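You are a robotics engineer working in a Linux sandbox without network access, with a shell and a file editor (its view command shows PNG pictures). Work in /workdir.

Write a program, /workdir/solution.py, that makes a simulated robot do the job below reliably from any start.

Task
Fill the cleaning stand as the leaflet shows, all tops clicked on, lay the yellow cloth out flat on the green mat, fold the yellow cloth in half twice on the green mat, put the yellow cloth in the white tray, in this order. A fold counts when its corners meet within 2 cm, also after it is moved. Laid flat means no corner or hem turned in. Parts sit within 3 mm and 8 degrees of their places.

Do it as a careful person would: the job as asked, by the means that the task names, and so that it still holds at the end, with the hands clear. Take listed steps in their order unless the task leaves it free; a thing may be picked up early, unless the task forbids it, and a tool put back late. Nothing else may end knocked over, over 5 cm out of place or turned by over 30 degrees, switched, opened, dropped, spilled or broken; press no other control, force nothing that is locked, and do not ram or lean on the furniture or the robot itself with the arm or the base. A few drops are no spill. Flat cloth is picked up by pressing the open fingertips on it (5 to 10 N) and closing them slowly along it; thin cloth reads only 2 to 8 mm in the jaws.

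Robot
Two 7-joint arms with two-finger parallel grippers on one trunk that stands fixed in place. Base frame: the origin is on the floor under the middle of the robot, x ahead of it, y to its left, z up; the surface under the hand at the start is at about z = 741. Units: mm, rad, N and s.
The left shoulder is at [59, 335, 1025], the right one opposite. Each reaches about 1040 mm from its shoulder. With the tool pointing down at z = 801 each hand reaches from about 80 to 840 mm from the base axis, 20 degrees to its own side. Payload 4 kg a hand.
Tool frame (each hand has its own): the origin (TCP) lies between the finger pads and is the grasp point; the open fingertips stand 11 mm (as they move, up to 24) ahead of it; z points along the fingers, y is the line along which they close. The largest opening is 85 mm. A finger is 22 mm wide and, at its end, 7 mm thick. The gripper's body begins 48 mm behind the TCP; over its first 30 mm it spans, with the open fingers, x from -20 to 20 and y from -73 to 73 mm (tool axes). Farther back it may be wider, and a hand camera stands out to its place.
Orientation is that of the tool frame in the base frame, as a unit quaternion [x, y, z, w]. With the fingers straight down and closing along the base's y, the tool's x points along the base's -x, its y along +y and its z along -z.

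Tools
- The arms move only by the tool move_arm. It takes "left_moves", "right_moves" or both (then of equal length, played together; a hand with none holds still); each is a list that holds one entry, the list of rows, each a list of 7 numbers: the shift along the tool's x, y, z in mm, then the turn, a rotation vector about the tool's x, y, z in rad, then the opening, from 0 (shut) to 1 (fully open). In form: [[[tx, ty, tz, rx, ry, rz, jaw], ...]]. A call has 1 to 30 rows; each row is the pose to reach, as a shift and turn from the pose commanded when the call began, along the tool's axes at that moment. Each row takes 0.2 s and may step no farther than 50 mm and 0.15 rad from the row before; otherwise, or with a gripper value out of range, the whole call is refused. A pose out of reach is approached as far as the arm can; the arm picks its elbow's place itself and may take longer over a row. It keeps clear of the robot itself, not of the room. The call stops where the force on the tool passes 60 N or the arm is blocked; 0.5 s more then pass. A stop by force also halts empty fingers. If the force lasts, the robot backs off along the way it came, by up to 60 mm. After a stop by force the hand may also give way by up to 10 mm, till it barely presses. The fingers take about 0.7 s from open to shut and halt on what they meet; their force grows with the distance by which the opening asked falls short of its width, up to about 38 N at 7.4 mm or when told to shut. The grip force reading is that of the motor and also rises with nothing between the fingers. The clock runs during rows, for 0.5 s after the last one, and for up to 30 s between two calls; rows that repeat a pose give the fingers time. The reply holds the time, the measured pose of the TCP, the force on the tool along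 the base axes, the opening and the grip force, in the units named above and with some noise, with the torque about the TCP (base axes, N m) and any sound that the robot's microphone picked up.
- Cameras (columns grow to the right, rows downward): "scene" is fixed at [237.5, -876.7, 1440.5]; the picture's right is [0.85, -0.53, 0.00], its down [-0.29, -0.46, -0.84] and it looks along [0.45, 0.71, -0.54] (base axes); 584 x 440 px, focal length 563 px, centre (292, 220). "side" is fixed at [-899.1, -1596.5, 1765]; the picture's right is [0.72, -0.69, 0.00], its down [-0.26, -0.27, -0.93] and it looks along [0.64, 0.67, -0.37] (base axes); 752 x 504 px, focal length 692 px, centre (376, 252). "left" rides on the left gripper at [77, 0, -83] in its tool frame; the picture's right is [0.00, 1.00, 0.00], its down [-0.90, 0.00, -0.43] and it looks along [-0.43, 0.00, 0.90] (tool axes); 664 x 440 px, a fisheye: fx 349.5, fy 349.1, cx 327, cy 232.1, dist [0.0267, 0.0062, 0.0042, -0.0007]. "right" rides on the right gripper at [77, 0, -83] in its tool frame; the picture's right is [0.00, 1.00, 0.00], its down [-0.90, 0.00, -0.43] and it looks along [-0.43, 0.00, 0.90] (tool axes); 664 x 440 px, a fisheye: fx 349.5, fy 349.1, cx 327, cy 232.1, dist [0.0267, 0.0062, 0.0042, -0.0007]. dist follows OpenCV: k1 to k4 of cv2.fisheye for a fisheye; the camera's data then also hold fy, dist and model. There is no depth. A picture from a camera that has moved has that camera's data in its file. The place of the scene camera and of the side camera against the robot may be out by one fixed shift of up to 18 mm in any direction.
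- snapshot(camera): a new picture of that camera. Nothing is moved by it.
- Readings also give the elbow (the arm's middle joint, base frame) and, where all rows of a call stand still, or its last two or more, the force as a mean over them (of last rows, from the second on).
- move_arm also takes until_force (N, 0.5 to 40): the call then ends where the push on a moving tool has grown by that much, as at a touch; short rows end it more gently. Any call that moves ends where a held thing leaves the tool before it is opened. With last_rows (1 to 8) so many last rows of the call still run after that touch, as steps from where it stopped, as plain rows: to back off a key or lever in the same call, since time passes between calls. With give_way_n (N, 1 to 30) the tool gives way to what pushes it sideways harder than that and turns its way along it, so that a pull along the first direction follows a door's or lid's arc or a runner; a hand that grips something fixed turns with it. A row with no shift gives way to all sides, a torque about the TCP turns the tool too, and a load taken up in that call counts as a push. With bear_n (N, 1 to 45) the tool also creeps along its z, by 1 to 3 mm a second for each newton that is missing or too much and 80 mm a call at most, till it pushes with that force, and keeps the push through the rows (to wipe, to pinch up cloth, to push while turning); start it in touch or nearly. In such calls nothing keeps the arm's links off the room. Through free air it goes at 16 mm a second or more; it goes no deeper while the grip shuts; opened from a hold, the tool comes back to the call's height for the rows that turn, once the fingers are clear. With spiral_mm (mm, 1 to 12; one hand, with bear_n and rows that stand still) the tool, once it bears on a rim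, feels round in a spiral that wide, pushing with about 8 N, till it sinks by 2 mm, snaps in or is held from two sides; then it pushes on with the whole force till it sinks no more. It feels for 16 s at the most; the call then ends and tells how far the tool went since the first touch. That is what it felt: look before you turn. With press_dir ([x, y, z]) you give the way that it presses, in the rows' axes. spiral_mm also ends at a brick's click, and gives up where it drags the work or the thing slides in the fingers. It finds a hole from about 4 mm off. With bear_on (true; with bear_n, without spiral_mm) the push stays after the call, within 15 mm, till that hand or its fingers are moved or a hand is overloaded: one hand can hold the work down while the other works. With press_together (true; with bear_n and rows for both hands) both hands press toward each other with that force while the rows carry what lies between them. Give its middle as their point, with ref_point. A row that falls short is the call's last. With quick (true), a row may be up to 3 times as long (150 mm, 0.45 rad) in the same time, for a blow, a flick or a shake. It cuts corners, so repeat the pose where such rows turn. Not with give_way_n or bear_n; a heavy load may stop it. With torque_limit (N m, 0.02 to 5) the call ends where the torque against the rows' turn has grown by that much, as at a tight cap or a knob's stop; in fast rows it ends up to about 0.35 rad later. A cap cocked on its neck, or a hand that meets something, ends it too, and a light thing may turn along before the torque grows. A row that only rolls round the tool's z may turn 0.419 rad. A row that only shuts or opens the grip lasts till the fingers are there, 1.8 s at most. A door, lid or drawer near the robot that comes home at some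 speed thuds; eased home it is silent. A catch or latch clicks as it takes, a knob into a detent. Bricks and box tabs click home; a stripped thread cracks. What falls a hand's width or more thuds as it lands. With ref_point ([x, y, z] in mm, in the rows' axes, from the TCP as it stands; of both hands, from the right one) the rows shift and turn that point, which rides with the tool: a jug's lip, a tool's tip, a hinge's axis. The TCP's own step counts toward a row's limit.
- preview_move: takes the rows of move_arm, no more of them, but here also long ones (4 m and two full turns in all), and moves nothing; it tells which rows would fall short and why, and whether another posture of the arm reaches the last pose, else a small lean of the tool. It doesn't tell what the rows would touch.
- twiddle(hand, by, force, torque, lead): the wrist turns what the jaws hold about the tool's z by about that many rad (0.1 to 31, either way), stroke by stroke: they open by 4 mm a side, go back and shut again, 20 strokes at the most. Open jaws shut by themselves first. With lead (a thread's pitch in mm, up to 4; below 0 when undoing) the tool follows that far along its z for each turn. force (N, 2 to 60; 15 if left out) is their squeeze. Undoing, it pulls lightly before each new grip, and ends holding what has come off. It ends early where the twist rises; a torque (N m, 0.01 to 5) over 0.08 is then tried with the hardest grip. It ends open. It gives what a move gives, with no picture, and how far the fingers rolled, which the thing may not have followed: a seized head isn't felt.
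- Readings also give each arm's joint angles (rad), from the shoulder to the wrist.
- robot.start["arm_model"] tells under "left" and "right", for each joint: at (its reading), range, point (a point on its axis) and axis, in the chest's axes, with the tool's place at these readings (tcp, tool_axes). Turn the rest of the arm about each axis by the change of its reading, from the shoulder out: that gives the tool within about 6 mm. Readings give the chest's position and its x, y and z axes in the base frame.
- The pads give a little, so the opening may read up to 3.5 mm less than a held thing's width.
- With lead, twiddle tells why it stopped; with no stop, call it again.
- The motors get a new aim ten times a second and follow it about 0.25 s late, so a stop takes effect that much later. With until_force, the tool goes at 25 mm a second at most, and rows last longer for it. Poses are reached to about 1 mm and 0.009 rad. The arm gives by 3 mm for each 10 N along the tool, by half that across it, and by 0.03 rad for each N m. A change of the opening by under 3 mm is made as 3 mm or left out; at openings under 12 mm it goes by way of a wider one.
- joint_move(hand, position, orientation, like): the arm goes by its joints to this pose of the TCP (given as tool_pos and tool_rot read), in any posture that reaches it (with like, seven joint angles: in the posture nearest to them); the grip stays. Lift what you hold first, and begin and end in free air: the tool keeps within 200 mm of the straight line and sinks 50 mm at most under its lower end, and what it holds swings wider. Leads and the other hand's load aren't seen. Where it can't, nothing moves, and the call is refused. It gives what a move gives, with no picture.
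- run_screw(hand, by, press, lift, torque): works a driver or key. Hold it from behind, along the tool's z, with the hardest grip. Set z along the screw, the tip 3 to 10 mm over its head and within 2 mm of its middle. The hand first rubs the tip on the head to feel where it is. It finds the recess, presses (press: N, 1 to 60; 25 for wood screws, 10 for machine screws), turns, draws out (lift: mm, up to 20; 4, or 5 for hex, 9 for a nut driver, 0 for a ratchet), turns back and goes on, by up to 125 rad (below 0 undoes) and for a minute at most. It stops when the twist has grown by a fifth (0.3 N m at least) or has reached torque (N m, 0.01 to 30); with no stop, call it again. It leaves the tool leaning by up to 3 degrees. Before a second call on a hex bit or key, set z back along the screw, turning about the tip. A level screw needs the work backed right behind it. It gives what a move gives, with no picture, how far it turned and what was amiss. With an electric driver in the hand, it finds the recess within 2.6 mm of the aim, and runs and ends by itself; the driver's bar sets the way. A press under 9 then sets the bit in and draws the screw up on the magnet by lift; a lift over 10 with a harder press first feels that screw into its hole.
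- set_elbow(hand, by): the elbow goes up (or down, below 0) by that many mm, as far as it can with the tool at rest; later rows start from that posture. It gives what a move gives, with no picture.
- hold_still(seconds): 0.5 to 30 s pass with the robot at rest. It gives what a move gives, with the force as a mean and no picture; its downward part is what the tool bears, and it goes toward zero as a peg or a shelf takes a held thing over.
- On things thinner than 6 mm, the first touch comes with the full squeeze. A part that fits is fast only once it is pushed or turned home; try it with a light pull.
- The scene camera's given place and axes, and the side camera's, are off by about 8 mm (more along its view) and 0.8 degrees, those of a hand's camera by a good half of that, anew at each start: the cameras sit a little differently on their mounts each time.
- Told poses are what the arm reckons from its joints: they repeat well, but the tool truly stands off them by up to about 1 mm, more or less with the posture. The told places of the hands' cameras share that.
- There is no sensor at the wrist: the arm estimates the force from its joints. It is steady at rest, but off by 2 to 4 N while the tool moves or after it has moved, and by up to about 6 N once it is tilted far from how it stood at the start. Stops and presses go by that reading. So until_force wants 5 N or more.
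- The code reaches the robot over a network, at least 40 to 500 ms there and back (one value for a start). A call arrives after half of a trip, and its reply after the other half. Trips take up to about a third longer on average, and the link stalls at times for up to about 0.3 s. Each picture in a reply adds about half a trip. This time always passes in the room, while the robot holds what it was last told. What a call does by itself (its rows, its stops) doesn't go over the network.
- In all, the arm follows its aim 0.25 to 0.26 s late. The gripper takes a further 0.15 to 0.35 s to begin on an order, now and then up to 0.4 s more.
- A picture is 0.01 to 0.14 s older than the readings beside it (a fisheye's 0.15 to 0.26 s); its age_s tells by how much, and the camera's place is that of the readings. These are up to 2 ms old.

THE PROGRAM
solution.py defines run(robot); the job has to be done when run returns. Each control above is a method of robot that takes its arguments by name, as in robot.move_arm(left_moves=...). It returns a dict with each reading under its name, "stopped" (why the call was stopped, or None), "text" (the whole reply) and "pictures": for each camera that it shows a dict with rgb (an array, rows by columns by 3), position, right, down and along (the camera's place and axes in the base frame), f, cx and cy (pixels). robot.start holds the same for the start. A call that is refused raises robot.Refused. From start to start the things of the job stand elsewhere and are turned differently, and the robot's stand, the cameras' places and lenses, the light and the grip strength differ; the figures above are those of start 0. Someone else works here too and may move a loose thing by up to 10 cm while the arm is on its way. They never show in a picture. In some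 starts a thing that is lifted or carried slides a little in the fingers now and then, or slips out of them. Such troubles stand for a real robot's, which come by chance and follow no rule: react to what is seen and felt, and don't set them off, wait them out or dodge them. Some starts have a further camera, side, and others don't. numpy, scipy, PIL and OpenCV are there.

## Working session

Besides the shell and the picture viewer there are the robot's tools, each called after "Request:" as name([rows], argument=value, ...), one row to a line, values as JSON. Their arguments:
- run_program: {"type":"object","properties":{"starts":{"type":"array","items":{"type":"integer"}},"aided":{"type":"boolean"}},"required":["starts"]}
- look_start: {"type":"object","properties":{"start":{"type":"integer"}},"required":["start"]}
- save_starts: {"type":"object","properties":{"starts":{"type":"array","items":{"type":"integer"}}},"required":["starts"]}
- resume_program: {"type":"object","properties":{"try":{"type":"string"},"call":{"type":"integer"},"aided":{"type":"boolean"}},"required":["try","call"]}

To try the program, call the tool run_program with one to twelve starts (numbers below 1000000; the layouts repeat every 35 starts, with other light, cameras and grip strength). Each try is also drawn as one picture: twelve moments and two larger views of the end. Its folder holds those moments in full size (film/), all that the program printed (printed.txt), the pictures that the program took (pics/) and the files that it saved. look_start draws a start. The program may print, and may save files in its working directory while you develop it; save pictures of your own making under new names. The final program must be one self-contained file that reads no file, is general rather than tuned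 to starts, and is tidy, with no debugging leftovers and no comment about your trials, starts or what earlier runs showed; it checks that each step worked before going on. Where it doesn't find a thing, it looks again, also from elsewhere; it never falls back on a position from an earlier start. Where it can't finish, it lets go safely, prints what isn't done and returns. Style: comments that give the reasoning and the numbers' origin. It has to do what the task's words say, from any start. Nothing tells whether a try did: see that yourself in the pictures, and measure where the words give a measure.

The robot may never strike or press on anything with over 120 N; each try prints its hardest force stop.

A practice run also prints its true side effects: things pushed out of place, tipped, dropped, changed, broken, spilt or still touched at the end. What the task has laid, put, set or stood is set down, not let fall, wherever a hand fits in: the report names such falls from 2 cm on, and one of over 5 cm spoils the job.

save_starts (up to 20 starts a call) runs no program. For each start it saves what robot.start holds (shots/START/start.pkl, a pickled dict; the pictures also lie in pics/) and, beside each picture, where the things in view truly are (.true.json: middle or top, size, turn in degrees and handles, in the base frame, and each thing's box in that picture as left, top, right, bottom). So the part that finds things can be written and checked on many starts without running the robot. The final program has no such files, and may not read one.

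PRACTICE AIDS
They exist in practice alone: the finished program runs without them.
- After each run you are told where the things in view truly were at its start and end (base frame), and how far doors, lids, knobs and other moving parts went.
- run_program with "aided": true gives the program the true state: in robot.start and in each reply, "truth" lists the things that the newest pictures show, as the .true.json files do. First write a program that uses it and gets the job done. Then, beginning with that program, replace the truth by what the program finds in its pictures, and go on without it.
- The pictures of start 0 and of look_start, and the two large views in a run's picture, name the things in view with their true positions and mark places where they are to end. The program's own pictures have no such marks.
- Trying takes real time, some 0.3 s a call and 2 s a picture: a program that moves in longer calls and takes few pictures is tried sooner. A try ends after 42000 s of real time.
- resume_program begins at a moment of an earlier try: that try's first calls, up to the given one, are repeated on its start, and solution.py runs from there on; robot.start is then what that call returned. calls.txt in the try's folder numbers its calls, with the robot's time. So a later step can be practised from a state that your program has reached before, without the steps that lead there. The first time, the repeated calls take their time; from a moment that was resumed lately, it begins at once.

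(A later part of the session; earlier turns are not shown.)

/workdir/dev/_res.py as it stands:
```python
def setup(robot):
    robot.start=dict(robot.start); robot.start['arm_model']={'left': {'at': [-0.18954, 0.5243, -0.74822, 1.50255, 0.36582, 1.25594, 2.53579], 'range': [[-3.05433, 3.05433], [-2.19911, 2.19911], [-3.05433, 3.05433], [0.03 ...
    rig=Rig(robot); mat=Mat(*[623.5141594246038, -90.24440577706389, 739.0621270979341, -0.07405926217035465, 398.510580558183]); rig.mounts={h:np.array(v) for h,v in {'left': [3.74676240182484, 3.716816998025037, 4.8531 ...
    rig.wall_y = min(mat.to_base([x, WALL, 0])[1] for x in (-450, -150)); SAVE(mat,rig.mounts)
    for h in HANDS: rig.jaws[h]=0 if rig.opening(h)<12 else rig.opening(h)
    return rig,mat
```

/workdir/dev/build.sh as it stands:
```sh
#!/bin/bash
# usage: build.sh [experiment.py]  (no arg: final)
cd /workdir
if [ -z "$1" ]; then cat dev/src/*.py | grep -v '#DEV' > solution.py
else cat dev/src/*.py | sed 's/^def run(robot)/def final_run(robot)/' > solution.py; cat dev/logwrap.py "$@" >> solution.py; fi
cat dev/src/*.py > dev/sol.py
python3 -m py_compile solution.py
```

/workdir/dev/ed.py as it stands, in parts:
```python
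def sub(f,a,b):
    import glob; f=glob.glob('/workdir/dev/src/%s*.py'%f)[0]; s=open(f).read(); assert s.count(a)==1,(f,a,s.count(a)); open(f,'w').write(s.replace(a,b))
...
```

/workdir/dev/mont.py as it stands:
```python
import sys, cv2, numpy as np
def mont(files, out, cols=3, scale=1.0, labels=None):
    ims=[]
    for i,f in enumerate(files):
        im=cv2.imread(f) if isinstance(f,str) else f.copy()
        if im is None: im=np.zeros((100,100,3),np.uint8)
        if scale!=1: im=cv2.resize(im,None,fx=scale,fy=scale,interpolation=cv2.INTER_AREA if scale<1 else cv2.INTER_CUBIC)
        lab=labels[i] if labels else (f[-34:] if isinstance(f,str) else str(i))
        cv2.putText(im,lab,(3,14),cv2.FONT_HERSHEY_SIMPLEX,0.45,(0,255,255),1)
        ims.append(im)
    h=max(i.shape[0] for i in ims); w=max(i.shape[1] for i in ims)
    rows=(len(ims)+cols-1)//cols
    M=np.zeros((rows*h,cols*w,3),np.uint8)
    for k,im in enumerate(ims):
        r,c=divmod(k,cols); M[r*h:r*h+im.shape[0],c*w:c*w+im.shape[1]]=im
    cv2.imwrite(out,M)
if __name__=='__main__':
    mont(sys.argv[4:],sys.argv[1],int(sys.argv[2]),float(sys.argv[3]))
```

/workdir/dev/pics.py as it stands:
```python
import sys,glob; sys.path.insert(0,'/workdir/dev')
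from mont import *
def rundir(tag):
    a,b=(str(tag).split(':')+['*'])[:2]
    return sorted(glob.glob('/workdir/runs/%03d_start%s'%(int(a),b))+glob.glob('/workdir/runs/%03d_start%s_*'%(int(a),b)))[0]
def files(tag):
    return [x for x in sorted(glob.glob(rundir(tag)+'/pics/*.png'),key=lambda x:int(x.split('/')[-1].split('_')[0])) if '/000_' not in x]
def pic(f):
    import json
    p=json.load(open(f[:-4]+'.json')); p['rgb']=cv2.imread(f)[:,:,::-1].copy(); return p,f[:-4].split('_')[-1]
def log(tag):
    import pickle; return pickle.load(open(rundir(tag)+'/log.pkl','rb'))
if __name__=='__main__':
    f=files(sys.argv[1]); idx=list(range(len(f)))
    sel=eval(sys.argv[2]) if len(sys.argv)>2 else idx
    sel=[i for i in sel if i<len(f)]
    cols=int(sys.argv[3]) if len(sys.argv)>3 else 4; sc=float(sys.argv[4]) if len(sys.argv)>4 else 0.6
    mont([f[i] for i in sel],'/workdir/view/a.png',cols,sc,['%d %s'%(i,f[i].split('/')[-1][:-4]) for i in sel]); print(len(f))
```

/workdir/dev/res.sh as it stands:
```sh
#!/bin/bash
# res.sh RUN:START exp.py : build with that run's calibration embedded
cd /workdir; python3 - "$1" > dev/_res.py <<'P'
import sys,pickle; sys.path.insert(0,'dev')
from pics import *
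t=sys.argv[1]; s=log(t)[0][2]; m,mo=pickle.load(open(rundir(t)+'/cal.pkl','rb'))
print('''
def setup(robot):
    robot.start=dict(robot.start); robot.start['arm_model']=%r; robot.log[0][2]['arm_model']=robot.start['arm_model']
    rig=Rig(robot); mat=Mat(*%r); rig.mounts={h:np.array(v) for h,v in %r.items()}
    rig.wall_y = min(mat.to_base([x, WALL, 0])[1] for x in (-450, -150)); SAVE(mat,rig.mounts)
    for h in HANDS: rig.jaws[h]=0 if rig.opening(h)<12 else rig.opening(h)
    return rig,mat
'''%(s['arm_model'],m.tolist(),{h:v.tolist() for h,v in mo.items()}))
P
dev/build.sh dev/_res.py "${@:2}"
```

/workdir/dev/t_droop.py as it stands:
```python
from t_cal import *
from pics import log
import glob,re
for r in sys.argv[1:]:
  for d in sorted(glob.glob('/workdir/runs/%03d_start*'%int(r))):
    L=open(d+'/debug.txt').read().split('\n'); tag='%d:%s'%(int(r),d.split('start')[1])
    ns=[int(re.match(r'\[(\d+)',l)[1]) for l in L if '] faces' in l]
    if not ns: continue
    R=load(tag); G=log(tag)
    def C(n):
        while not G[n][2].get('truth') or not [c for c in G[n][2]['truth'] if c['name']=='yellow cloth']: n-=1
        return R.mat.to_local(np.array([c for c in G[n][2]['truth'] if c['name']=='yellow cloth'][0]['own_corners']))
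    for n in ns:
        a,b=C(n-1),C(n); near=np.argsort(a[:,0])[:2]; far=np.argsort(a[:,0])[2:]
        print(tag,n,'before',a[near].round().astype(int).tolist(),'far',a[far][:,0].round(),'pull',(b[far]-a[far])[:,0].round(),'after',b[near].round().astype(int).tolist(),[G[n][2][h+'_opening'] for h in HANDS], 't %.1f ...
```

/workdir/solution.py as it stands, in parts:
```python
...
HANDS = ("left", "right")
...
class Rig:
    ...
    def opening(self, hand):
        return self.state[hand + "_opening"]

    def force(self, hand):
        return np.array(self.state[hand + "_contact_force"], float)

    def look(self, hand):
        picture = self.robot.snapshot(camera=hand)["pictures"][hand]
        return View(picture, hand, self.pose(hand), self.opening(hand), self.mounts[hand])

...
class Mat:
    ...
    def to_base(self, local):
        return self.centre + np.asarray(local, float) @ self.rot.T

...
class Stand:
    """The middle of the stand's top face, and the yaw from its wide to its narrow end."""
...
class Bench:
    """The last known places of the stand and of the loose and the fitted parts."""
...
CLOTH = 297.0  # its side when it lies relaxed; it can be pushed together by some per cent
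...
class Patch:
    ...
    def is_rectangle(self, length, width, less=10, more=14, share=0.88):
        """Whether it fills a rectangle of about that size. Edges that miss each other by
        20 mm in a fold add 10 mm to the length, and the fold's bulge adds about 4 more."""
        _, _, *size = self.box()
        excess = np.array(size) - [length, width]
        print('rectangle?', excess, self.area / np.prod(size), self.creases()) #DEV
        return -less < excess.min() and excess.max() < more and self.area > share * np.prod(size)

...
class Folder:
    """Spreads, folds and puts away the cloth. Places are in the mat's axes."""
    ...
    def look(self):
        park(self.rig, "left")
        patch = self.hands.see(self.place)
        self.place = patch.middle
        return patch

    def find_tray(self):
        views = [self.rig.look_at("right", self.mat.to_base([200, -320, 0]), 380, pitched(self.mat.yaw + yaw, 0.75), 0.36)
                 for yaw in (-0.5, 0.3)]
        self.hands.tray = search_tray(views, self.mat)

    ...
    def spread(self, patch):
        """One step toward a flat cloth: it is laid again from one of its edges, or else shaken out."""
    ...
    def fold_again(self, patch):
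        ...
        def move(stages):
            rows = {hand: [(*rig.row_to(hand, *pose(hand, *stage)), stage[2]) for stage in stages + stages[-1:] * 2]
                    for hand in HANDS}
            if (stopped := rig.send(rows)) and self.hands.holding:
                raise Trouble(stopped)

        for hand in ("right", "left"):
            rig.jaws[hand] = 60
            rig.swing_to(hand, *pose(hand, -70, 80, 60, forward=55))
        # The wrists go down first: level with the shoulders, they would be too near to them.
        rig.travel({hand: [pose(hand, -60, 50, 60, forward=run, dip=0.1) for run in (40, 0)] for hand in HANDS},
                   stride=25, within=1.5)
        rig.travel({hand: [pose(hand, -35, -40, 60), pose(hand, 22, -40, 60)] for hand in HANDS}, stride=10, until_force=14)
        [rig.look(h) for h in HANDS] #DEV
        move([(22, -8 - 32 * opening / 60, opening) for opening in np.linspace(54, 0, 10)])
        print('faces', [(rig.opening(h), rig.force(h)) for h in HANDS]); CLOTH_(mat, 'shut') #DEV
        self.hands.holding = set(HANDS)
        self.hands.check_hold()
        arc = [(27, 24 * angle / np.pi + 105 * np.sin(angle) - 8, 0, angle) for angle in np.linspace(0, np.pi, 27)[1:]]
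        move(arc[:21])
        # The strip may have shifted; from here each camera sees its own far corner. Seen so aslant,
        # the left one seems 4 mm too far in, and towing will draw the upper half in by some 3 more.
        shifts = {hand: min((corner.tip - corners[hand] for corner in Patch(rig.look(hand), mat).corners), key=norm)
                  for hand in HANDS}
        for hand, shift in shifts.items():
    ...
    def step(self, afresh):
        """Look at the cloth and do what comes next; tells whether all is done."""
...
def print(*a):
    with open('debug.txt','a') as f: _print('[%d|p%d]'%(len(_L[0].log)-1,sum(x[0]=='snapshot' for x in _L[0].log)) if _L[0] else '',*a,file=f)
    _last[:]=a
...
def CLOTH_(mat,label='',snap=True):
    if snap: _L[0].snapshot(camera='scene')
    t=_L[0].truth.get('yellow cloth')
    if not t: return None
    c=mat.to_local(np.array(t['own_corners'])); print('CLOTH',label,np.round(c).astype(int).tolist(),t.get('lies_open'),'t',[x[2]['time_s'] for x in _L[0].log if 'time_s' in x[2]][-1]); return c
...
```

View /workdir/view/a.png

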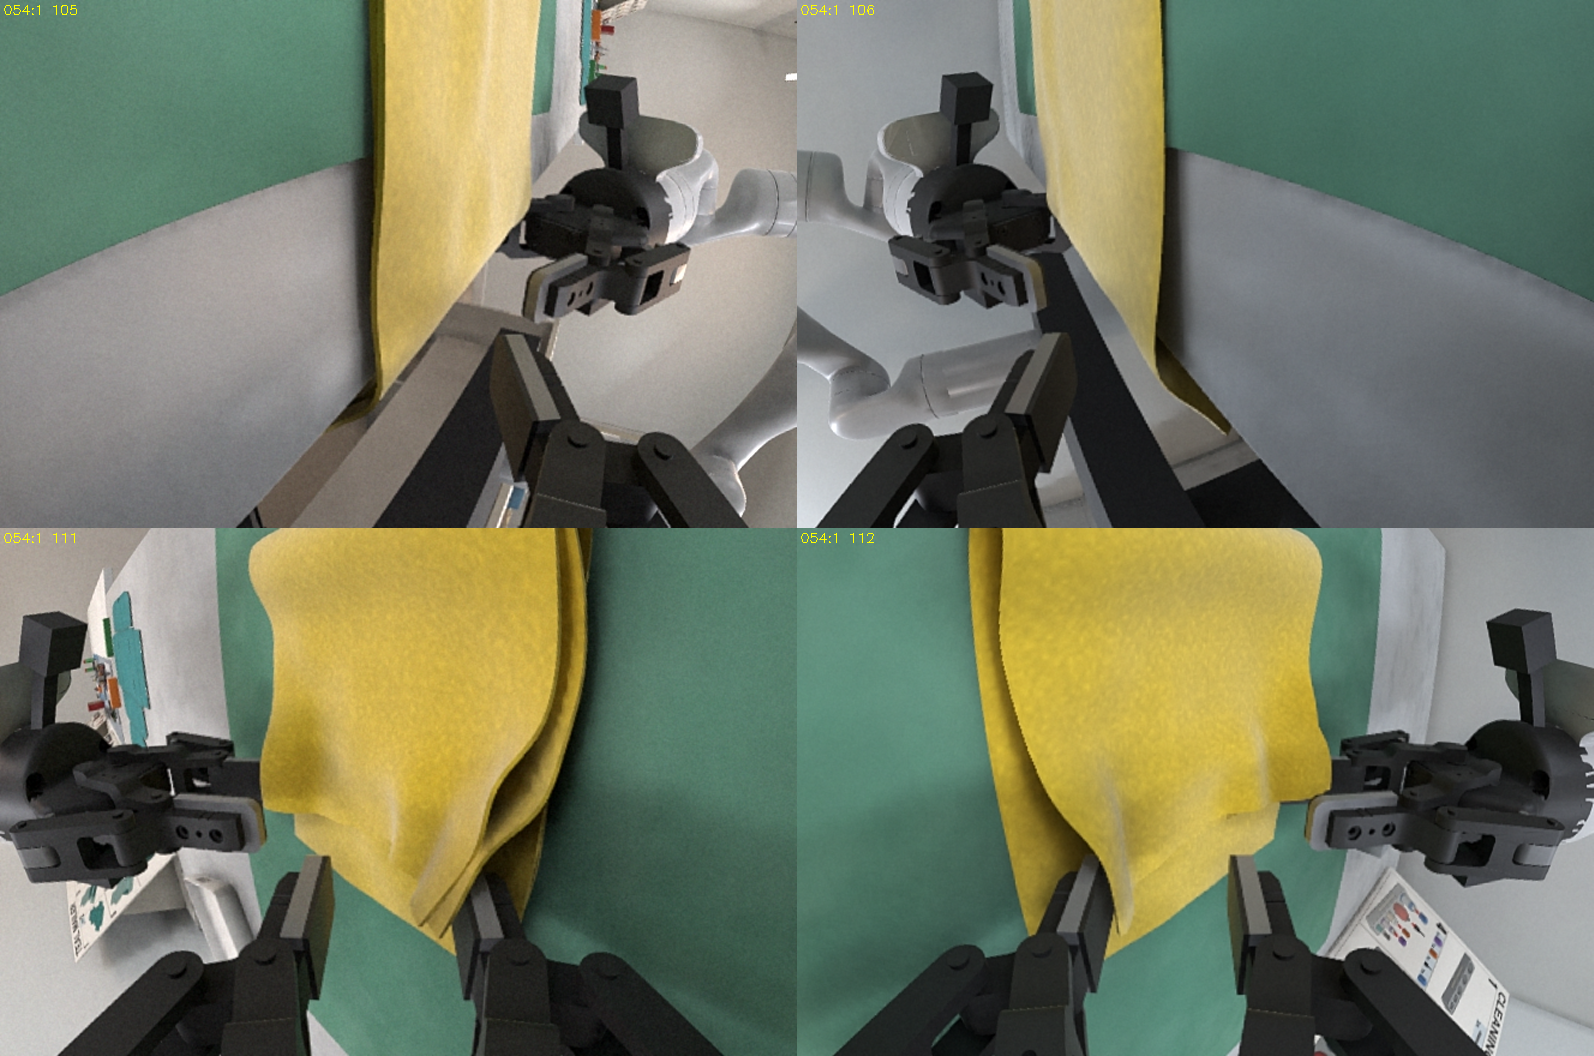

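```bash
cd /workdir/dev && sed -i "s/, 't %.1f'%.*$/)/" t_droop.py && python3 t_droop.py 45 47 48 52 53 54
```

```text
47:0 90 before [[-270, 39, -15], [-268, 37, -15]] far [22. 26.] pull [-6. -3.] after [[-276, 35, 4], [-273, 34, 2]] [2.4, 2.4]
48:1 205 before [[-266, 35, -15], [-264, 34, -19]] far [22. 25.] pull [-5. -3.] after [[-270, 34, 1], [-268, 33, -1]] [2.3, 2.0]
48:17 256 before [[-264, 38, -15], [-263, 34, -16]] far [22. 28.] pull [-4. -5.] after [[-270, 35, 2], [-269, 32, 0]] [2.9, 2.1]
48:21 348 before [[-272, 36, -8], [-265, 32, -19]] far [18. 21.] pull [-3. -3.] after [[-274, 35, 2], [-270, 29, -2]] [2.4, 2.0]
48:24 199 before [[-267, 38, -16], [-265, 33, -20]] far [21. 25.] pull [-27. -27.] after [[-274, 33, 1], [-272, 29, -2]] [2.3, 2.3]
48:25 199 before [[-267, 38, -11], [-266, 39, -16]] far [18. 27.] pull [-4. -3.] after [[-270, 37, 3], [-270, 37, 2]] [2.3, 2.3]
48:29 258 before [[-273, 25, -17], [-268, 18, -26]] far [15. 18.] pull [-15. -17.] after [[-278, 19, 0], [-275, 13, -4]] [2.3, 2.0]
48:3 564 before [[-267, 39, -1], [-263, 37, -14]] far [25. 27.] pull [-8. -7.] after [[-266, 37, 3], [-266, 35, 1]] [2.4, 2.4]
52:12 790 before [[-260, 32, -16], [-258, 34, 10]] far [25. 33.] pull [-13. -16.] after [[-268, 29, -3], [-267, 36, 1]] [2.4, 2.0]
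52:18 457 before [[-267, 39, -6], [-257, 35, -16]] far [27. 29.] pull [-6. -7.] after [[-268, 42, 4], [-261, 37, 1]] [2.3, 2.3]
52:2 471 before [[-266, 39, -7], [-253, 35, -5]] far [27. 39.] pull [-19. -16.] after [[-269, 34, 3], [-256, 30, -18]] [1.7, 2.0]
52:28 486 before [[-267, 40, -10], [-263, 37, -10]] far [27. 28.] pull [-7. -8.] after [[-271, 39, 5], [-266, 36, 3]] [2.9, 2.1]
52:34 545 before [[-270, 31, -17], [-267, 36, -8]] far [20. 23.] pull [-15. -16.] after [[-275, 31, 1], [-271, 36, 5]] [2.3, 2.0]
53:17 206 before [[-262, 37, -25], [-260, 31, -25]] far [20. 21.] pull [-6. -2.] after [[-274, 30, 1], [-269, 28, 0]] [2.3, 2.1]
53:25 818 before [[-278, 36, 0], [-266, 18, -1]] far [15. 23.] pull [-4. -3.] after [[-277, 34, 7], [-270, 28, 3]] [2.3, 2.3]
54:1 492 before [[-268, 39, -16], [-264, 34, -22]] far [20. 21.] pull [-20. -20.] after [[-274, 39, 3], [-270, 34, -1]] [2.3, 2.3]
54:14 553 before [[-259, 39, -26], [-258, 36, -29]] far [18. 19.] pull [-22. -22.] after [[-260, 31, -1], [-262, 28, -3]] [2.9, 2.4]
54:16 539 before [[-271, 25, -24], [-262, 39, -21]] far [17. 19.] pull [-15. -15.] after [[-278, 24, -7], [-264, 30, -3]] [2.4, 2.4]
54:20 467 before [[-260, 42, -22], [-259, 37, -27]] far [20. 21.] pull [-12. -12.] after [[-276, 41, 2], [-257, 28, -5]] [2.9, 1.6]
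54:21 654 before [[-264, 36, -27], [-260, 39, -18]] far [19. 19.] pull [-14. -13.] after [[-273, 37, 0], [-272, 39, 2]] [2.4, 1.6]
54:22 522 before [[-268, 38, -21], [-259, 32, -28]] far [16. 18.] pull [-18. -18.] after [[-279, 39, 4], [-258, 27, -3]] [2.4, 2.4]
54:22 738 before [[-263, 35, -24], [-261, 38, -22]] far [20. 22.] pull [-25. -28.] after [[-272, 30, -5], [-275, 32, -3]] [2.4, 2.4]
54:23 476 before [[-267, 38, -16], [-264, 35, -22]] far [21. 22.] pull [-24. -24.] after [[-273, 34, 1], [-272, 30, -2]] [2.4, 2.0]
54:23 838 before [[-264, 39, -22], [-262, 33, -25]] far [21. 22.] pull [-18. -18.] after [[-276, 43, 3], [-258, 26, -5]] [2.4, 2.0]
54:25 464 before [[-265, 40, -21], [-261, 34, -24]] far [20. 20.] pull [-22. -23.] after [[-276, 40, 7], [-270, 28, 0]] [2.9, 2.3]
54:29 586 before [[-270, 40, -20], [-266, 37, -20]] far [18. 24.] pull [-19. -19.] after [[-276, 37, 2], [-274, 34, 0]] [2.3, 2.3]
54:29 761 before [[-263, 26, -28], [-260, 37, -18]] far [16. 19.] pull [ -9. -10.] after [[-252, 22, -5], [-274, 37, 3]] [3.2, 2.0]
54:7 466 before [[-268, 37, -13], [-267, 38, -21]] far [21. 23.] pull [-28. -28.] after [[-273, 38, 4], [-275, 35, 2]] [2.4, 2.4]
54:8 625 before [[-264, 37, -23], [-263, 27, -28]] far [16. 18.] pull [-10. -13.] after [[-282, 33, 2], [-252, 24, -4]] [2.4, 1.7]
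```

```bash
cd /workdir && cp -r dev/src dev/src_r54 && cat dev/ed.py && cat dev/_p.py && sed -n 1,400p dev/src/20_arm.py
```

```text
def sub(f,a,b):
    import glob; f=glob.glob('/workdir/dev/src/%s*.py'%f)[0]; s=open(f).read(); assert s.count(a)==1,(f,a,s.count(a)); open(f,'w').write(s.replace(a,b))
def cut(f,a,b,new):
    import glob; f=glob.glob('/workdir/dev/src/%s*.py'%f)[0]; s=open(f).read(); i=s.index(a); j=s.index(b,i) if b else len(s); open(f,'w').write(s[:i]+new+s[j:])
FOLDS=0;RELAY=1;STEPS=4
# ---------------------------------------------------------------- arms

ASIDE = {"left": 0.0, "right": 0.3}  # when both hands work together, the right elbow makes room for the left wrist


class Arm:
    """Kinematics of one arm, from robot.start["arm_model"]."""

    def __init__(self, start, hand):
        model = start["arm_model"][hand]
        origin, axes = np.array(start["chest position"]), np.array(start["chest axes"])
        self.zero = np.array(model["at"])
        self.limits = np.array(model["range"])
        self.points = origin + np.array(model["point"]) @ axes
        self.axes = unit(np.array(model["axis"]) @ axes)
        self.tcp = origin + np.array(model["tcp"]) @ axes
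        self.tool = Rotation.from_matrix((np.array(model["tool_axes"]) @ axes).T).as_matrix()
        self.shoulder, elbow, wrist = self.points[[1, 3, 5]]
        self.span = norm(elbow - self.shoulder) + norm(wrist - elbow)
        self.hand_length = norm(self.tcp - wrist)

    def forward(self, joints):
        """TCP, tool axes, and a point on and the direction of every joint's axis."""
        rot, shift, points, axes = np.eye(3), np.zeros(3), [], []
        for point, axis, angle in zip(self.points, self.axes, joints - self.zero):
            points.append(rot @ point + shift)
            axes.append(rot @ axis)
            step = turn(axis * angle)
            shift, rot = shift + rot @ (point - step @ point), rot @ step
        return rot @ self.tcp + shift, rot @ self.tool, np.array(points), np.array(axes)

    def follow(self, joints, pos, rot, elbow_y=None, rounds=3):
        """Joint angles at a nearby pose, by least joint motion as the robot picks them;
        with elbow_y, the one posture that has the elbow at that y."""
        for _ in range(rounds):
            tcp, tool, points, axes = self.forward(joints)
            jacobian = np.vstack([np.cross(axes, tcp - points).T / 1000, axes.T])
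            error = np.r_[(pos - tcp) / 1000, cv2.Rodrigues(rot @ tool.T)[0].ravel()]
            if elbow_y is not None:
                sway = np.cross(axes, points[3] - points)[:, 1] * (np.arange(7) < 3) / 1000
                jacobian = np.vstack([jacobian, sway])
                error = np.r_[error, np.clip(elbow_y - points[3, 1], -20, 20) / 1000]
            damped = jacobian @ jacobian.T + 1e-5 * np.eye(len(error))
            step = jacobian.T @ np.linalg.solve(damped, error)
            joints = joints + step * min(1.0, 0.5 / max(np.abs(step).max(), 1e-9))
        return joints

    def posture(self, pos, rot, elbow_y):
        """Joint angles for any pose, elbow up: followed from a plain posture with the fingers down."""
        joints = np.array([0.0, 0.6, 0.0, 1.3, 0.0, 1.24, 0.0])
        plain = self.forward(joints)[:2]
        for share in np.linspace(0, 1, 20):
            joints = self.follow(joints, *self.between(plain, (pos, rot), share), elbow_y)
        return joints

    def give(self, joints, force):
        """How far a force on the TCP bends the arm. These joint stiffnesses (N mm per rad)
        match the stated 3 mm for 10 N, and show that it bends outward as well as up."""
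        tcp, _, points, axes = self.forward(joints)
        levers = np.cross(axes, tcp - points)
        return levers.T @ (levers @ force / np.repeat([1.8e6, 5e5], [4, 3]))

    def wrist(self, pos, rot):
        return pos - self.hand_length * rot[:, 2]

    def spare_reach(self, pos, rot):
        """How much farther from the shoulder the wrist could be."""
        return self.span - norm(self.wrist(pos, rot) - self.shoulder)

    def within_reach(self, pos, rot):
        """The position, drawn in toward the shoulder at the same height if it is too far."""
        pos = np.array(pos, float)
        for _ in range(4):
            pos += heading(self.outward(self.wrist(pos, rot))) * min(self.spare_reach(pos, rot) - 20, 0)
        return pos

    def outward(self, pos):
        return bearing(pos - self.shoulder)

    def between(self, start, end, share):
        """The pose that share of the way from one pose to another. The wrist's stop lies
        where the camera faces the shoulder, so a large turn goes round the other way."""
        numbers = []
        for pos, rot in (start, end):
            yaw, lean = yaw_and_lean(rot)
            numbers.append(np.r_[pos, self.outward(pos) + wrap(yaw - self.outward(pos)), lean])
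        change = numbers[1] - numbers[0]
        if abs(wrap(change[3])) < 0.6:
            change[3] = wrap(change[3])
        mixed = numbers[0] + share * change
        return mixed[:3], tool_rot(mixed[3], mixed[4:])


class Rig:
    """The robot, moved by poses in the base frame."""

    def __init__(self, robot):
        self.robot = robot
        self.state = robot.start
        self.arms = {hand: Arm(robot.start, hand) for hand in HANDS}
        self.jaws = {hand: FULL_OPENING for hand in HANDS}
        self.mounts = {hand: np.zeros(7) for hand in HANDS}
        self.clicks = 0
        self.wall_y = 400.0  # beside the left elbow; on the safe side until the mat is found

    def pos(self, hand):
        return np.array(self.state[hand + "_tool_pos"], float)

    def rot(self, hand):
        return Rotation.from_quat(self.state[hand + "_tool_rot"]).as_matrix()

    def pose(self, hand):
        return self.pos(hand), self.rot(hand)

    def joints(self, hand):
        return np.array(self.state[hand + "_joint angles"], float)

    def opening(self, hand):
        return self.state[hand + "_opening"]

    def force(self, hand):
        return np.array(self.state[hand + "_contact_force"], float)

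    def look(self, hand):
        picture = self.robot.snapshot(camera=hand)["pictures"][hand]
        return View(picture, hand, self.pose(hand), self.opening(hand), self.mounts[hand])

    def steps(self, routes, stride):
        """Cut routes (hand: list of poses, played together) into rows of at most
        `stride` mm and 0.13 rad, which leaves room under the limit of 0.15 rad."""
        rows = {hand: [] for hand in routes}
        here = {hand: self.pose(hand) for hand in routes}
        for leg in zip(*routes.values()):
            count = 1
            for hand, goal in zip(routes, leg):
                probe = [self.arms[hand].between(here[hand], goal, s)[1] for s in np.linspace(0, 1, 5)]
                angle = 4 * max(norm(rotvec_of(a.T @ b)) for a, b in zip(probe, probe[1:]))
                count = max(count, int(np.ceil(max(norm(goal[0] - here[hand][0]) / stride, angle / 0.13))))
            for hand, goal in zip(routes, leg):
                rows[hand] += [self.arms[hand].between(here[hand], goal, (k + 1) / count) for k in range(count)]
                here[hand] = goal
        return rows

    def row_to(self, hand, pos, rot):
        """The shift and turn, in the tool's axes, from where the hand is to that pose."""
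        return (pos - self.pos(hand)) @ self.rot(hand), rotvec_of(self.rot(hand).T @ rot)

    def send(self, rows, **options):
        """One move_arm call; rows are (shift, turn, opening in mm) in the tool's axes."""
        moves = {hand + "_moves": [[[*map(float, shift), *map(float, spin), float(np.clip(jaw / FULL_OPENING, 0, 1))]
                                    for shift, spin, jaw in own]] for hand, own in rows.items()}
        try:
            self.state = self.robot.move_arm(**moves, **options)
        except self.robot.Refused as refusal:
            raise Trouble(f"a move was refused: {refusal}") from None
        for hand, own in rows.items():
            self.jaws[hand] = own[-1][2]
        self.clicks += any(word in str(self.state.get("heard")) for word in ("snap", "click"))
        return self.state["stopped"]

    def play(self, routes, stride=45.0, jaw=None, **options):
        """Run routes; returns why the robot stopped early, or None. Two resting rows end
        them, because pictures lag the readings and the arm takes that long to settle."""
        poses = {hand: own + own[-1:] * 2 for hand, own in self.steps(routes, stride).items()}
        if not self.spares_wall(poses.get("left", [])):
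            raise Trouble("the left elbow would come too near the wall")
        while any(poses.values()):
            rows = {hand: [(*self.row_to(hand, *pose), self.jaws[hand] if jaw is None else jaw) for pose in own[:30]]
                    for hand, own in poses.items()}
            # A rotation vector flips over at half a turn, so a call ends before that.
            count = min(next((k for k, row in enumerate(own) if norm(row[1]) > 2.9), len(own))
                        for own in rows.values())
            stopped = self.send({hand: own[:max(count, 1)] for hand, own in rows.items()}, **options)
            if stopped:
                return stopped
            poses = {hand: own[max(count, 1):] for hand, own in poses.items()}
        return None

    def travel(self, routes, within=3.0, **options):
        """Run routes through free air, and make sure that the hands arrive."""
        for _ in range(3):
            if stopped := self.play(routes, **options):
                raise Trouble(stopped)
            routes = {hand: own[-1:] for hand, own in routes.items()}
            miss = max(norm(self.pos(hand) - own[0][0]) for hand, own in routes.items())
            if miss < within:
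                return
        if miss > max(within, 3):
            raise Trouble(f"a hand stays {miss:.0f} mm short of its aim")

    def go(self, hand, pos, rot=None, **options):
        self.travel({hand: [(np.asarray(pos, float), self.rot(hand) if rot is None else rot)]}, **options)

    def feel(self, hand, pos, rot=None, force=6.0, stride=4.0):
        """Move slowly until the push has grown by `force`; tells whether it did."""
        goal = (np.asarray(pos, float), self.rot(hand) if rot is None else rot)
        return bool(self.play({hand: [goal]}, stride, until_force=force))

    def fingers(self, hands, openings, **options):
        """Stand still and step the fingers through openings (mm), one a row."""
        still = np.zeros(3)
        return self.send({hand: [(still, still, jaw) for jaw in openings] for hand in hands}, **options)

    def press(self, hand, force, floor):
        """Push down harder and harder, till there is a click, that force is reached or the
        TCP has sunk to the height `floor`; then ease off. The arm is a spring, so the aim
        goes on against the way that it bends or has strayed, which keeps the push straight."""
        clicks, start, jaw = self.clicks, self.pos(hand), self.jaws[hand]
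        sunk = still = np.zeros(3)
        for _ in range(14):
            missing = force - self.force(hand)[2]
            if self.clicks > clicks or missing < 2 or self.pos(hand)[2] < floor:
                break
            bend = self.arms[hand].give(self.joints(hand), min(2 * missing, 16) * UP)
            step = -(bend + at_height(self.pos(hand) - start, 0)) @ self.rot(hand)
            stopped = self.send({hand: [(step * share, still, jaw) for share in (0.5, 1, 1, 1)]})
            sunk = still if stopped else sunk + step  # a stop takes the aim back by itself
            print('press', self.pos(hand) - UP * floor, self.force(hand), self.state.get('heard'), self.opening(hand), (stopped or '')[:70]) #DEV
            if stopped:
                break
        self.send({hand: [(-sunk * share, still, jaw) for share in (0.25, 0.5, 0.75, 1, 1)]})

    def sound_posture(self, hand, pos, rot, aside=0.0):
        """Joint angles with the elbow between shoulder and wrist, and well off the wall;
        or to the right of there by that share of the radius of the circle on which it can swing."""
        arm = self.arms[hand]
        radius = np.sqrt(max(arm.spare_reach(pos, rot), 0) * arm.span / 2)
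        midway = (arm.shoulder[1] + arm.wrist(pos, rot)[1]) / 2 - aside * radius
        return arm.posture(pos, rot, np.clip(self.wall_y - 250, midway - 130, midway - 20))

    def arms_fit(self, poses):
        """Whether both hands can hover over these poses at once: the robot keeps the arms' middle lines 127 mm apart."""
        lines = []
        for hand, (pos, rot) in poses.items():
            tcp, _, points, _ = self.arms[hand].forward(self.sound_posture(hand, pos + 70 * UP, rot, ASIDE[hand]))
            lines.append(np.linspace(points[[3, 5]], [points[5], tcp], 20).reshape(-1, 3))
        return np.linalg.norm(lines[0][:, None] - lines[1], axis=2).min() > 133

    def can_work_at(self, hand, pos, rot):
        """Whether a pose is in reach, off the joints' stops, and with the wrist not so
        straight that small moves would swing the arm about."""
        arm = self.arms[hand]
        if arm.spare_reach(pos, rot) < 10 or abs(wrap(yaw_and_lean(rot)[0] - arm.outward(pos))) > 2.6:
            return False
        joints = self.sound_posture(hand, pos, rot)
        inside = (joints > arm.limits[:, 0] + 0.2) & (joints < arm.limits[:, 1] - [0.2, 0.2, 0.2, 0.15, 0.5, 0.08, 0.2])
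        return inside.all() and joints[5] > 0.35 and norm(arm.forward(joints)[0] - pos) < 2

    def swing_to(self, hand, pos, rot, aside=0.0, halvings=2):
        """Go by the joints, high in the air, into a sound posture; rows let the elbow drift.
        Where the robot finds no way, it goes in shorter stages."""
        like = self.sound_posture(hand, self.arms[hand].within_reach(pos, rot), rot, aside)
        pos, rot = self.arms[hand].forward(like)[:2]
        try:
            self.state = self.robot.joint_move(hand=hand, position=pos.tolist(), like=like.tolist(),
                                               orientation=Rotation.from_matrix(rot).as_quat().tolist())
        except self.robot.Refused:
            if halvings == 0:
                return self.go(hand, pos, rot, within=10)
            self.swing_to(hand, *self.arms[hand].between(self.pose(hand), (pos, rot), 0.5), aside, halvings - 1)
            return self.swing_to(hand, pos, rot, aside, halvings - 1)
        if self.state["stopped"]:
            raise Trouble(self.state["stopped"])
        self.fingers([hand], [self.jaws[hand]])  # time to settle

    def look_at(self, hand, target, distance, rot, slant=0.2):
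        """A picture with the target that far away, in the part clear of the fingers;
        a slant of 0.48 would put it in the middle."""
        self.jaws[hand] = FULL_OPENING
        self.swing_to(hand, target - rot @ (distance * unit([-slant, 0, 1]) + HAND_CAMERA), rot)
        return self.look(hand)

    def spares_wall(self, poses, margin=0.0):
        """Whether the left elbow would stay off the wall through these rows."""
        arm, joints = self.arms["left"], self.joints("left")
        limit = max(self.wall_y - 95 - margin, arm.forward(joints)[2][3, 1] + 5)  # the elbow's shell is 65 mm thick
        for pos, rot in poses:
            joints = arm.follow(joints, pos, rot)
            if arm.forward(joints)[2][3, 1] > limit:
                return False
        return True
```

```bash
cd /workdir && grep overhangs runs/054_start{14,7,8}/debug.txt | cut -c1-60; python3 - <<'E'
import sys; sys.path.insert(0,'dev')
from ed import *
sub('80',"""        [rig.look(h) for h in HANDS] #DEV
        move([(22, -8 - 32 * opening / 60, opening) for opening in np.linspace(54, 0, 10)])
""","""        [rig.look(h) for h in HANDS] #DEV
        if 'GRIPX' in globals(): GRIPX(self, pose, move) #DEV
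        else: move([(22, -8 - 32 * opening / 60, opening) for opening in np.linspace(54, 0, 10)])
""")
E
cat > dev/_p.py <<'E'
FOLDS=1;RELAY=0;STEPS=1
def GRIPX(F,pose,move):
    S=[(22, -8 - 32 * opening / 60, opening) for opening in np.linspace(54, 0, 10)]
    for part in (S[:3],S[3:5],S[5:7],S[7:8],S[8:9],S[9:]):
        move(part); [F.rig.look(h) for h in HANDS]; CLOTH_(F.mat,'step %s'%(part[-1],),False); print([(F.rig.opening(h),F.rig.force(h)) for h in HANDS])
E
cat > dev/e11.py <<'E'
def main(robot):
    rig,mat=setup(robot); B=Bench(mat); B.stand=Stand(mat.to_base([70,330,28]),mat.yaw-np.pi/2); F=Folder(rig,B); F.place=np.array([-20,-10,0.]); F.folds=FOLDS
    if FOLDS==1: F.place=np.array([-125,-30,0.])
    if FOLDS<2 and STEPS<3-FOLDS: F.hands.tray=(np.array([250,-350,0.]),0)
    if RELAY: F.find_tray(); F.spread(F.look())
    for k in range(STEPS):
        print('=====',k,F.folds,rig.state['time_s'])
        if F.step(False): print('DONE',k); return
    P=F.look(); P.is_rectangle(CLOTH/2,CLOTH/2)
E
dev/res.sh 54:1 dev/_p.py dev/e11.py; python3 -c "import ast;ast.parse(open('solution.py').read())"
```

```text
runs/054_start14/debug.txt:[544|p124] overhangs [np.float64(
runs/054_start7/debug.txt:[457|p100] overhangs [np.float64(3
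runs/054_start8/debug.txt:[616|p137] overhangs [np.float64(2
```

Request:
resume_program(try="054_start1", call=483, aided=true)

```text
start 1: the program ran to its end; ended at 1231 s after 47 calls; force stops 0; side effects: none; picture: runs/055_start1/film.png
truly, at the start (base frame, mm): screen spray bottle middle [509.0, 422.0, 779.0], turned -73.0 degrees; dust blower bulb middle [516.0, 265.0, 776.0], turned -130.0 degrees; glue remover bottle middle [427.0, 496.0, 769.0], turned 167.0 degrees; swab tube middle [544.0, 377.0, 772.0], turned -44.0 degrees; lens brush middle [588.0, 294.0, 770.0], turned -103.0 degrees; spray cap middle [601.0, 369.0, 748.0], turned -54.0 degrees; blower nozzle middle [567.0, 494.0, 743.0], turned -120.0 degrees; dropper cap middle [430.0, 265.0, 744.0], turned -1.0 degrees; swab cap middle [408.0, 319.0, 744.0], turned 169.0 degrees; yellow cloth middle [592.0, -299.0, 753.0], its own corners [[651.0, -238.0, 746.0], [662.0, -316.0, 737.0], [543.0, -359.0, 736.0], [497.0, -226.0, 736.0]], 28% lying open; green mat top [636.0, 48.0, 737.0], turned -83.0 degrees; tray top [946.0, -234.0, 739.0], turned -58.0 degrees; cleaning stand middle [668.0, 384.0, 750.0], turned -83.0 degrees; leaflet middle [935.0, 308.0, 868.0], turned -81.0 degrees
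truly, at the end (base frame, mm): screen spray bottle middle [658.0, 460.0, 787.0], turned -71.0 degrees; dust blower bulb middle [665.0, 406.0, 784.0], turned -138.0 degrees; glue remover bottle middle [670.0, 360.0, 777.0], turned 168.0 degrees; swab tube middle [675.0, 325.0, 780.0], turned -45.0 degrees; lens brush middle [678.0, 295.0, 778.0], turned -103.0 degrees; spray cap middle [658.0, 460.0, 822.0], turned -131.0 degrees; blower nozzle middle [665.0, 406.0, 837.0], turned -98.0 degrees; dropper cap middle [670.0, 360.0, 806.0], turned 81.0 degrees; swab cap middle [675.0, 325.0, 812.0], turned 171.0 degrees; yellow cloth middle [577.0, 14.0, 744.0], its own corners [[637.0, 88.0, 740.0], [601.0, 84.0, 749.0], [608.0, 76.0, 748.0], [636.0, 87.0, 738.0]], 24% lying open; green mat top [636.0, 48.0, 737.0], turned -83.0 degrees; tray top [946.0, -234.0, 739.0], turned -58.0 degrees
truly, parts that move: teal mailer left front ear turns from 90 (shut) to 0 (open) degrees: -0 at the start, -0 to -0 on the way, -0 at the end; teal mailer left inner wall turns from 90 (shut) to 0 (open) degrees: 0 at the start, 0 to 0 on the way, 0 at the end; teal mailer left wall top turns from 90 (shut) to 0 (open) degrees: 0 at the start, 0 to 0 on the way, 0 at the end; teal mailer left outer wall turns from 90 (shut) to 0 (open) degrees: 0 at the start, 0 to 0 on the way, 0 at the end; teal mailer left back ear turns from 90 (shut) to 0 (open) degrees: 0 at the start, 0 to 0 on the way, 0 at the end
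real 140 s; rectangle? [-12.86   5.5 ] 0.9751683506086951 1344
```

```bash
cd /workdir; cut -c1-200 runs/055_start1/debug.txt; cd dev; python3 - <<'E'
from pics import *
import cv2,numpy as np
f=files('055:1')
rows=[]
for h in (0,1):
    T=[]
    for i in range(1+h,15,2):
        im=cv2.imread(f[i])[220:440,220:440]; im=cv2.resize(im,None,fx=1.8,fy=1.8,interpolation=cv2.INTER_CUBIC); cv2.putText(im,str(i),(3,15),0,0.6,(0,0,255),1); T.append(im)
    T.append(0*T[0])
    rows+= [np.hstack(T[:4]),np.hstack(T[4:])]
cv2.imwrite('/workdir/view/a.png',np.vstack(rows))
E
```

```text
[0|p0] true mat {'name': 'green mat', 'top': [636.0, 48.0, 737.0], 'size': [392.0, 392.0], 'yaw': -83.0}
[0|p0] ===== 0 1 1144.6
[5|p1] patch True 0.48 box [289. 150.] [146. 285. 149. 276.] [1.4 0.6 0.3 0.2]
[5|p1] CLOTH  [[21, 43, 3], [-268, 39, -16], [-264, 34, -22], [20, 43, 1]] 0.48 t 1149.3
[5|p1] overhangs [np.float64(29.0), np.float64(31.687906249447114)]
[5|p1] rectangle? [-4.05  1.12] 0.9798130489719292 0
[16|p5] CLOTH step (22, np.float64(-30.4), np.float64(42.0)) [[21, 43, 3], [-268, 39, -16], [-264, 34, -22], [20, 43, 1]] 0.48 t 1179.0
[16|p5] [(41.9, array([0.4, 1.8, 0.2])), (41.9, array([0.8, 2.6, 0.7]))]
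[19|p7] CLOTH step (22, np.float64(-24.0), np.float64(30.0)) [[21, 43, 3], [-272, 38, -9], [-264, 33, -17], [20, 43, 1]] 0.49 t 1181.6
[19|p7] [(30.0, array([ 0.3,  2.8, -0.1])), (30.0, array([0.7, 1.6, 0.5]))]
[22|p9] CLOTH step (22, np.float64(-17.6), np.float64(18.0)) [[21, 43, 3], [-273, 38, -6], [-271, 32, -10], [20, 43, 1]] 0.49 t 1184.1
[22|p9] [(18.2, array([-0.4,  2.3,  0.7])), (18.2, array([0.2, 2.1, 0.8]))]
[25|p11] CLOTH step (22, np.float64(-14.4), np.float64(12.0)) [[21, 43, 3], [-273, 38, -3], [-271, 32, -7], [20, 43, 1]] 0.49 t 1186.4
[25|p11] [(11.9, array([-0.1,  2.6,  0.6])), (11.9, array([0.2, 1.9, 0.5]))]
[28|p13] CLOTH step (22, np.float64(-11.2), np.float64(6.0)) [[10, 41, 3], [-274, 36, 1], [-271, 31, -4], [9, 40, 1]] 0.48 t 1189.3
[28|p13] [(5.0, array([-0.1,  1.5, -0.2])), (5.9, array([-0.1,  0.8,  1.4]))]
[31|p15] CLOTH step (22, np.float64(-8.0), np.float64(0.0)) [[4, 39, 3], [-275, 36, 2], [-272, 30, -2], [3, 38, 1]] 0.47 t 1191.7
[31|p15] [(2.3, array([-0.3, -0.5,  0.4])), (2.3, array([-0.7,  2.9,  2. ]))]
[31|p15] faces [(2.3, array([-0.3, -0.5,  0.4])), (2.3, array([-0.7,  2.9,  2. ]))]
[32|p16] CLOTH shut [[4, 39, 3], [-275, 36, 2], [-272, 30, -2], [3, 38, 1]] 0.47 t 1191.7
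[35|p18] shifts {'left': array([-18.05,  -6.65,   0.  ]), 'right': array([-19.76,  -0.75,   0.  ])}
[36|p18] flipped [(2.3, array([0.9, 1.6, 0.3])), (2.3, array([-0.6,  0.3,  2.3]))]
[37|p19] CLOTH flipped [[5, 39, 3], [-31, 34, 30], [-27, 27, 24], [3, 38, 1]] 0.24 t 1201.9
[40|p21] CLOTH opened [[5, 39, 3], [-34, 29, 30], [-25, 20, 25], [3, 38, 1]] 0.24 t 1204.8
[47|p22] patch True 0.23 box [136. 154.] [152. 134. 146. 134.] [0.5 0.4 0.4 0.5]
[47|p22] CLOTH  [[5, 39, 3], [-32, 39, 12], [-26, 31, 11], [3, 38, 1]] 0.24 t 1230.0
[47|p22] rectangle? [-12.86   5.5 ] 0.9751683506086951 1344
```

View /workdir/view/a.png

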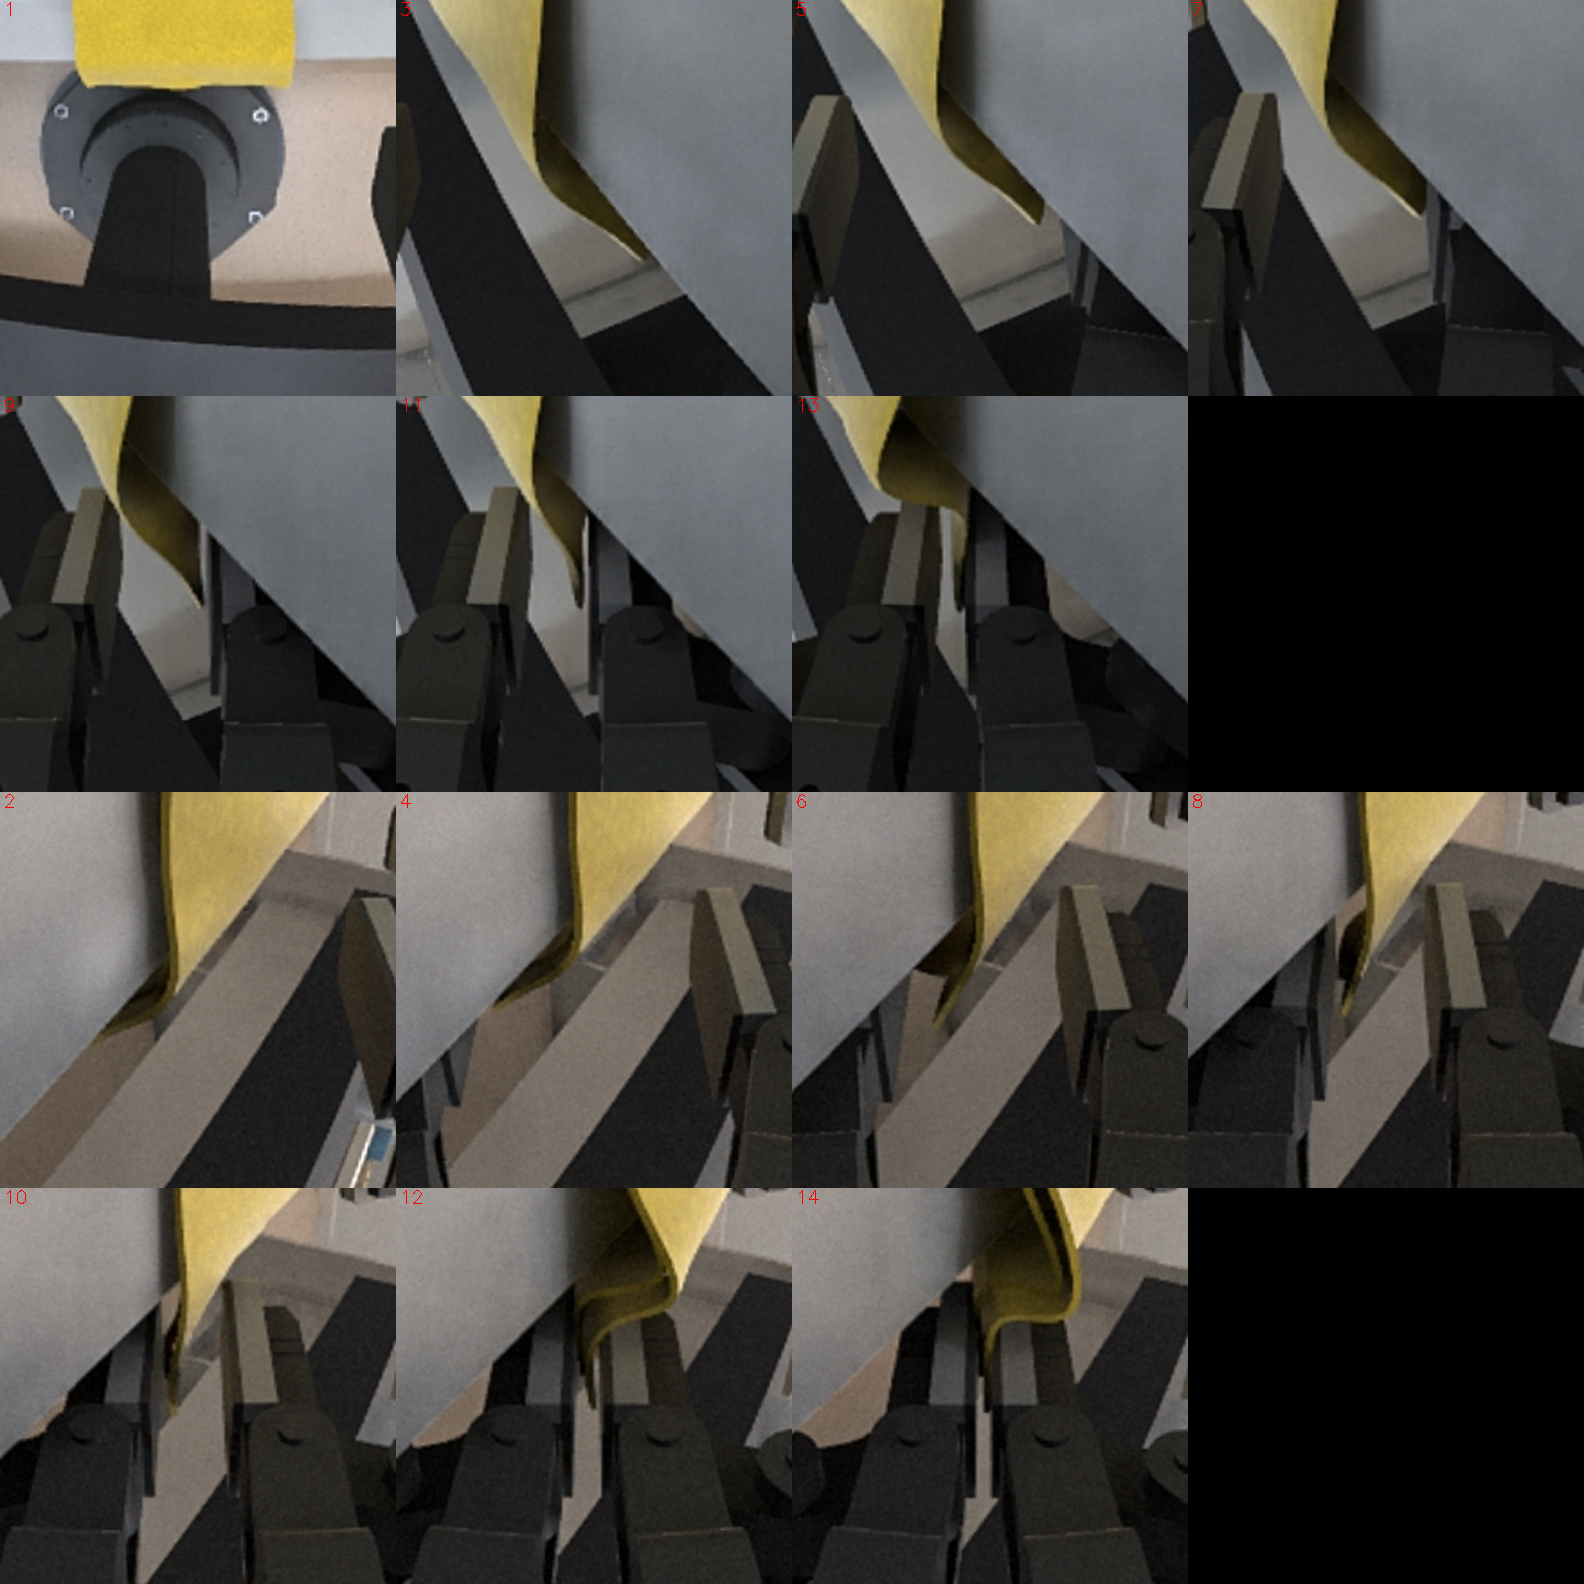

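```bash
cd /workdir && cat > dev/_p.py <<'E'
FOLDS=1;RELAY=0;STEPS=1
def GRIPX(F,pose,move):
    S=[(22, 4 - 44 * opening / 60, opening) for opening in np.linspace(54, 0, 10)]
    for part in (S[:8],S[8:9],S[9:]):
        move(part); [F.rig.look(h) for h in HANDS]; CLOTH_(F.mat,'step %s'%(np.array(part[-1]),),False); print([(F.rig.opening(h),F.rig.force(h)) for h in HANDS])
    raise SystemError
E
cat > dev/jw.py <<'E'
from pics import *
import cv2,numpy as np,sys
f=files(sys.argv[1]); a,b=int(sys.argv[2]),int(sys.argv[3])
rows=[]
for h in (0,1):
    T=[]
    for i in range(a+h,b,2):
        im=cv2.imread(f[i])[200:440,220:440]; im=cv2.resize(im,None,fx=1.3,fy=1.3,interpolation=cv2.INTER_CUBIC); cv2.putText(im,str(i),(3,15),0,0.6,(0,0,255),1); T.append(im)
    rows+= [np.hstack(T)]
cv2.imwrite('/workdir/view/a.png',np.vstack(rows))
E
dev/res.sh 54:1 dev/_p.py dev/e11.py
```

```text
(no output)
```

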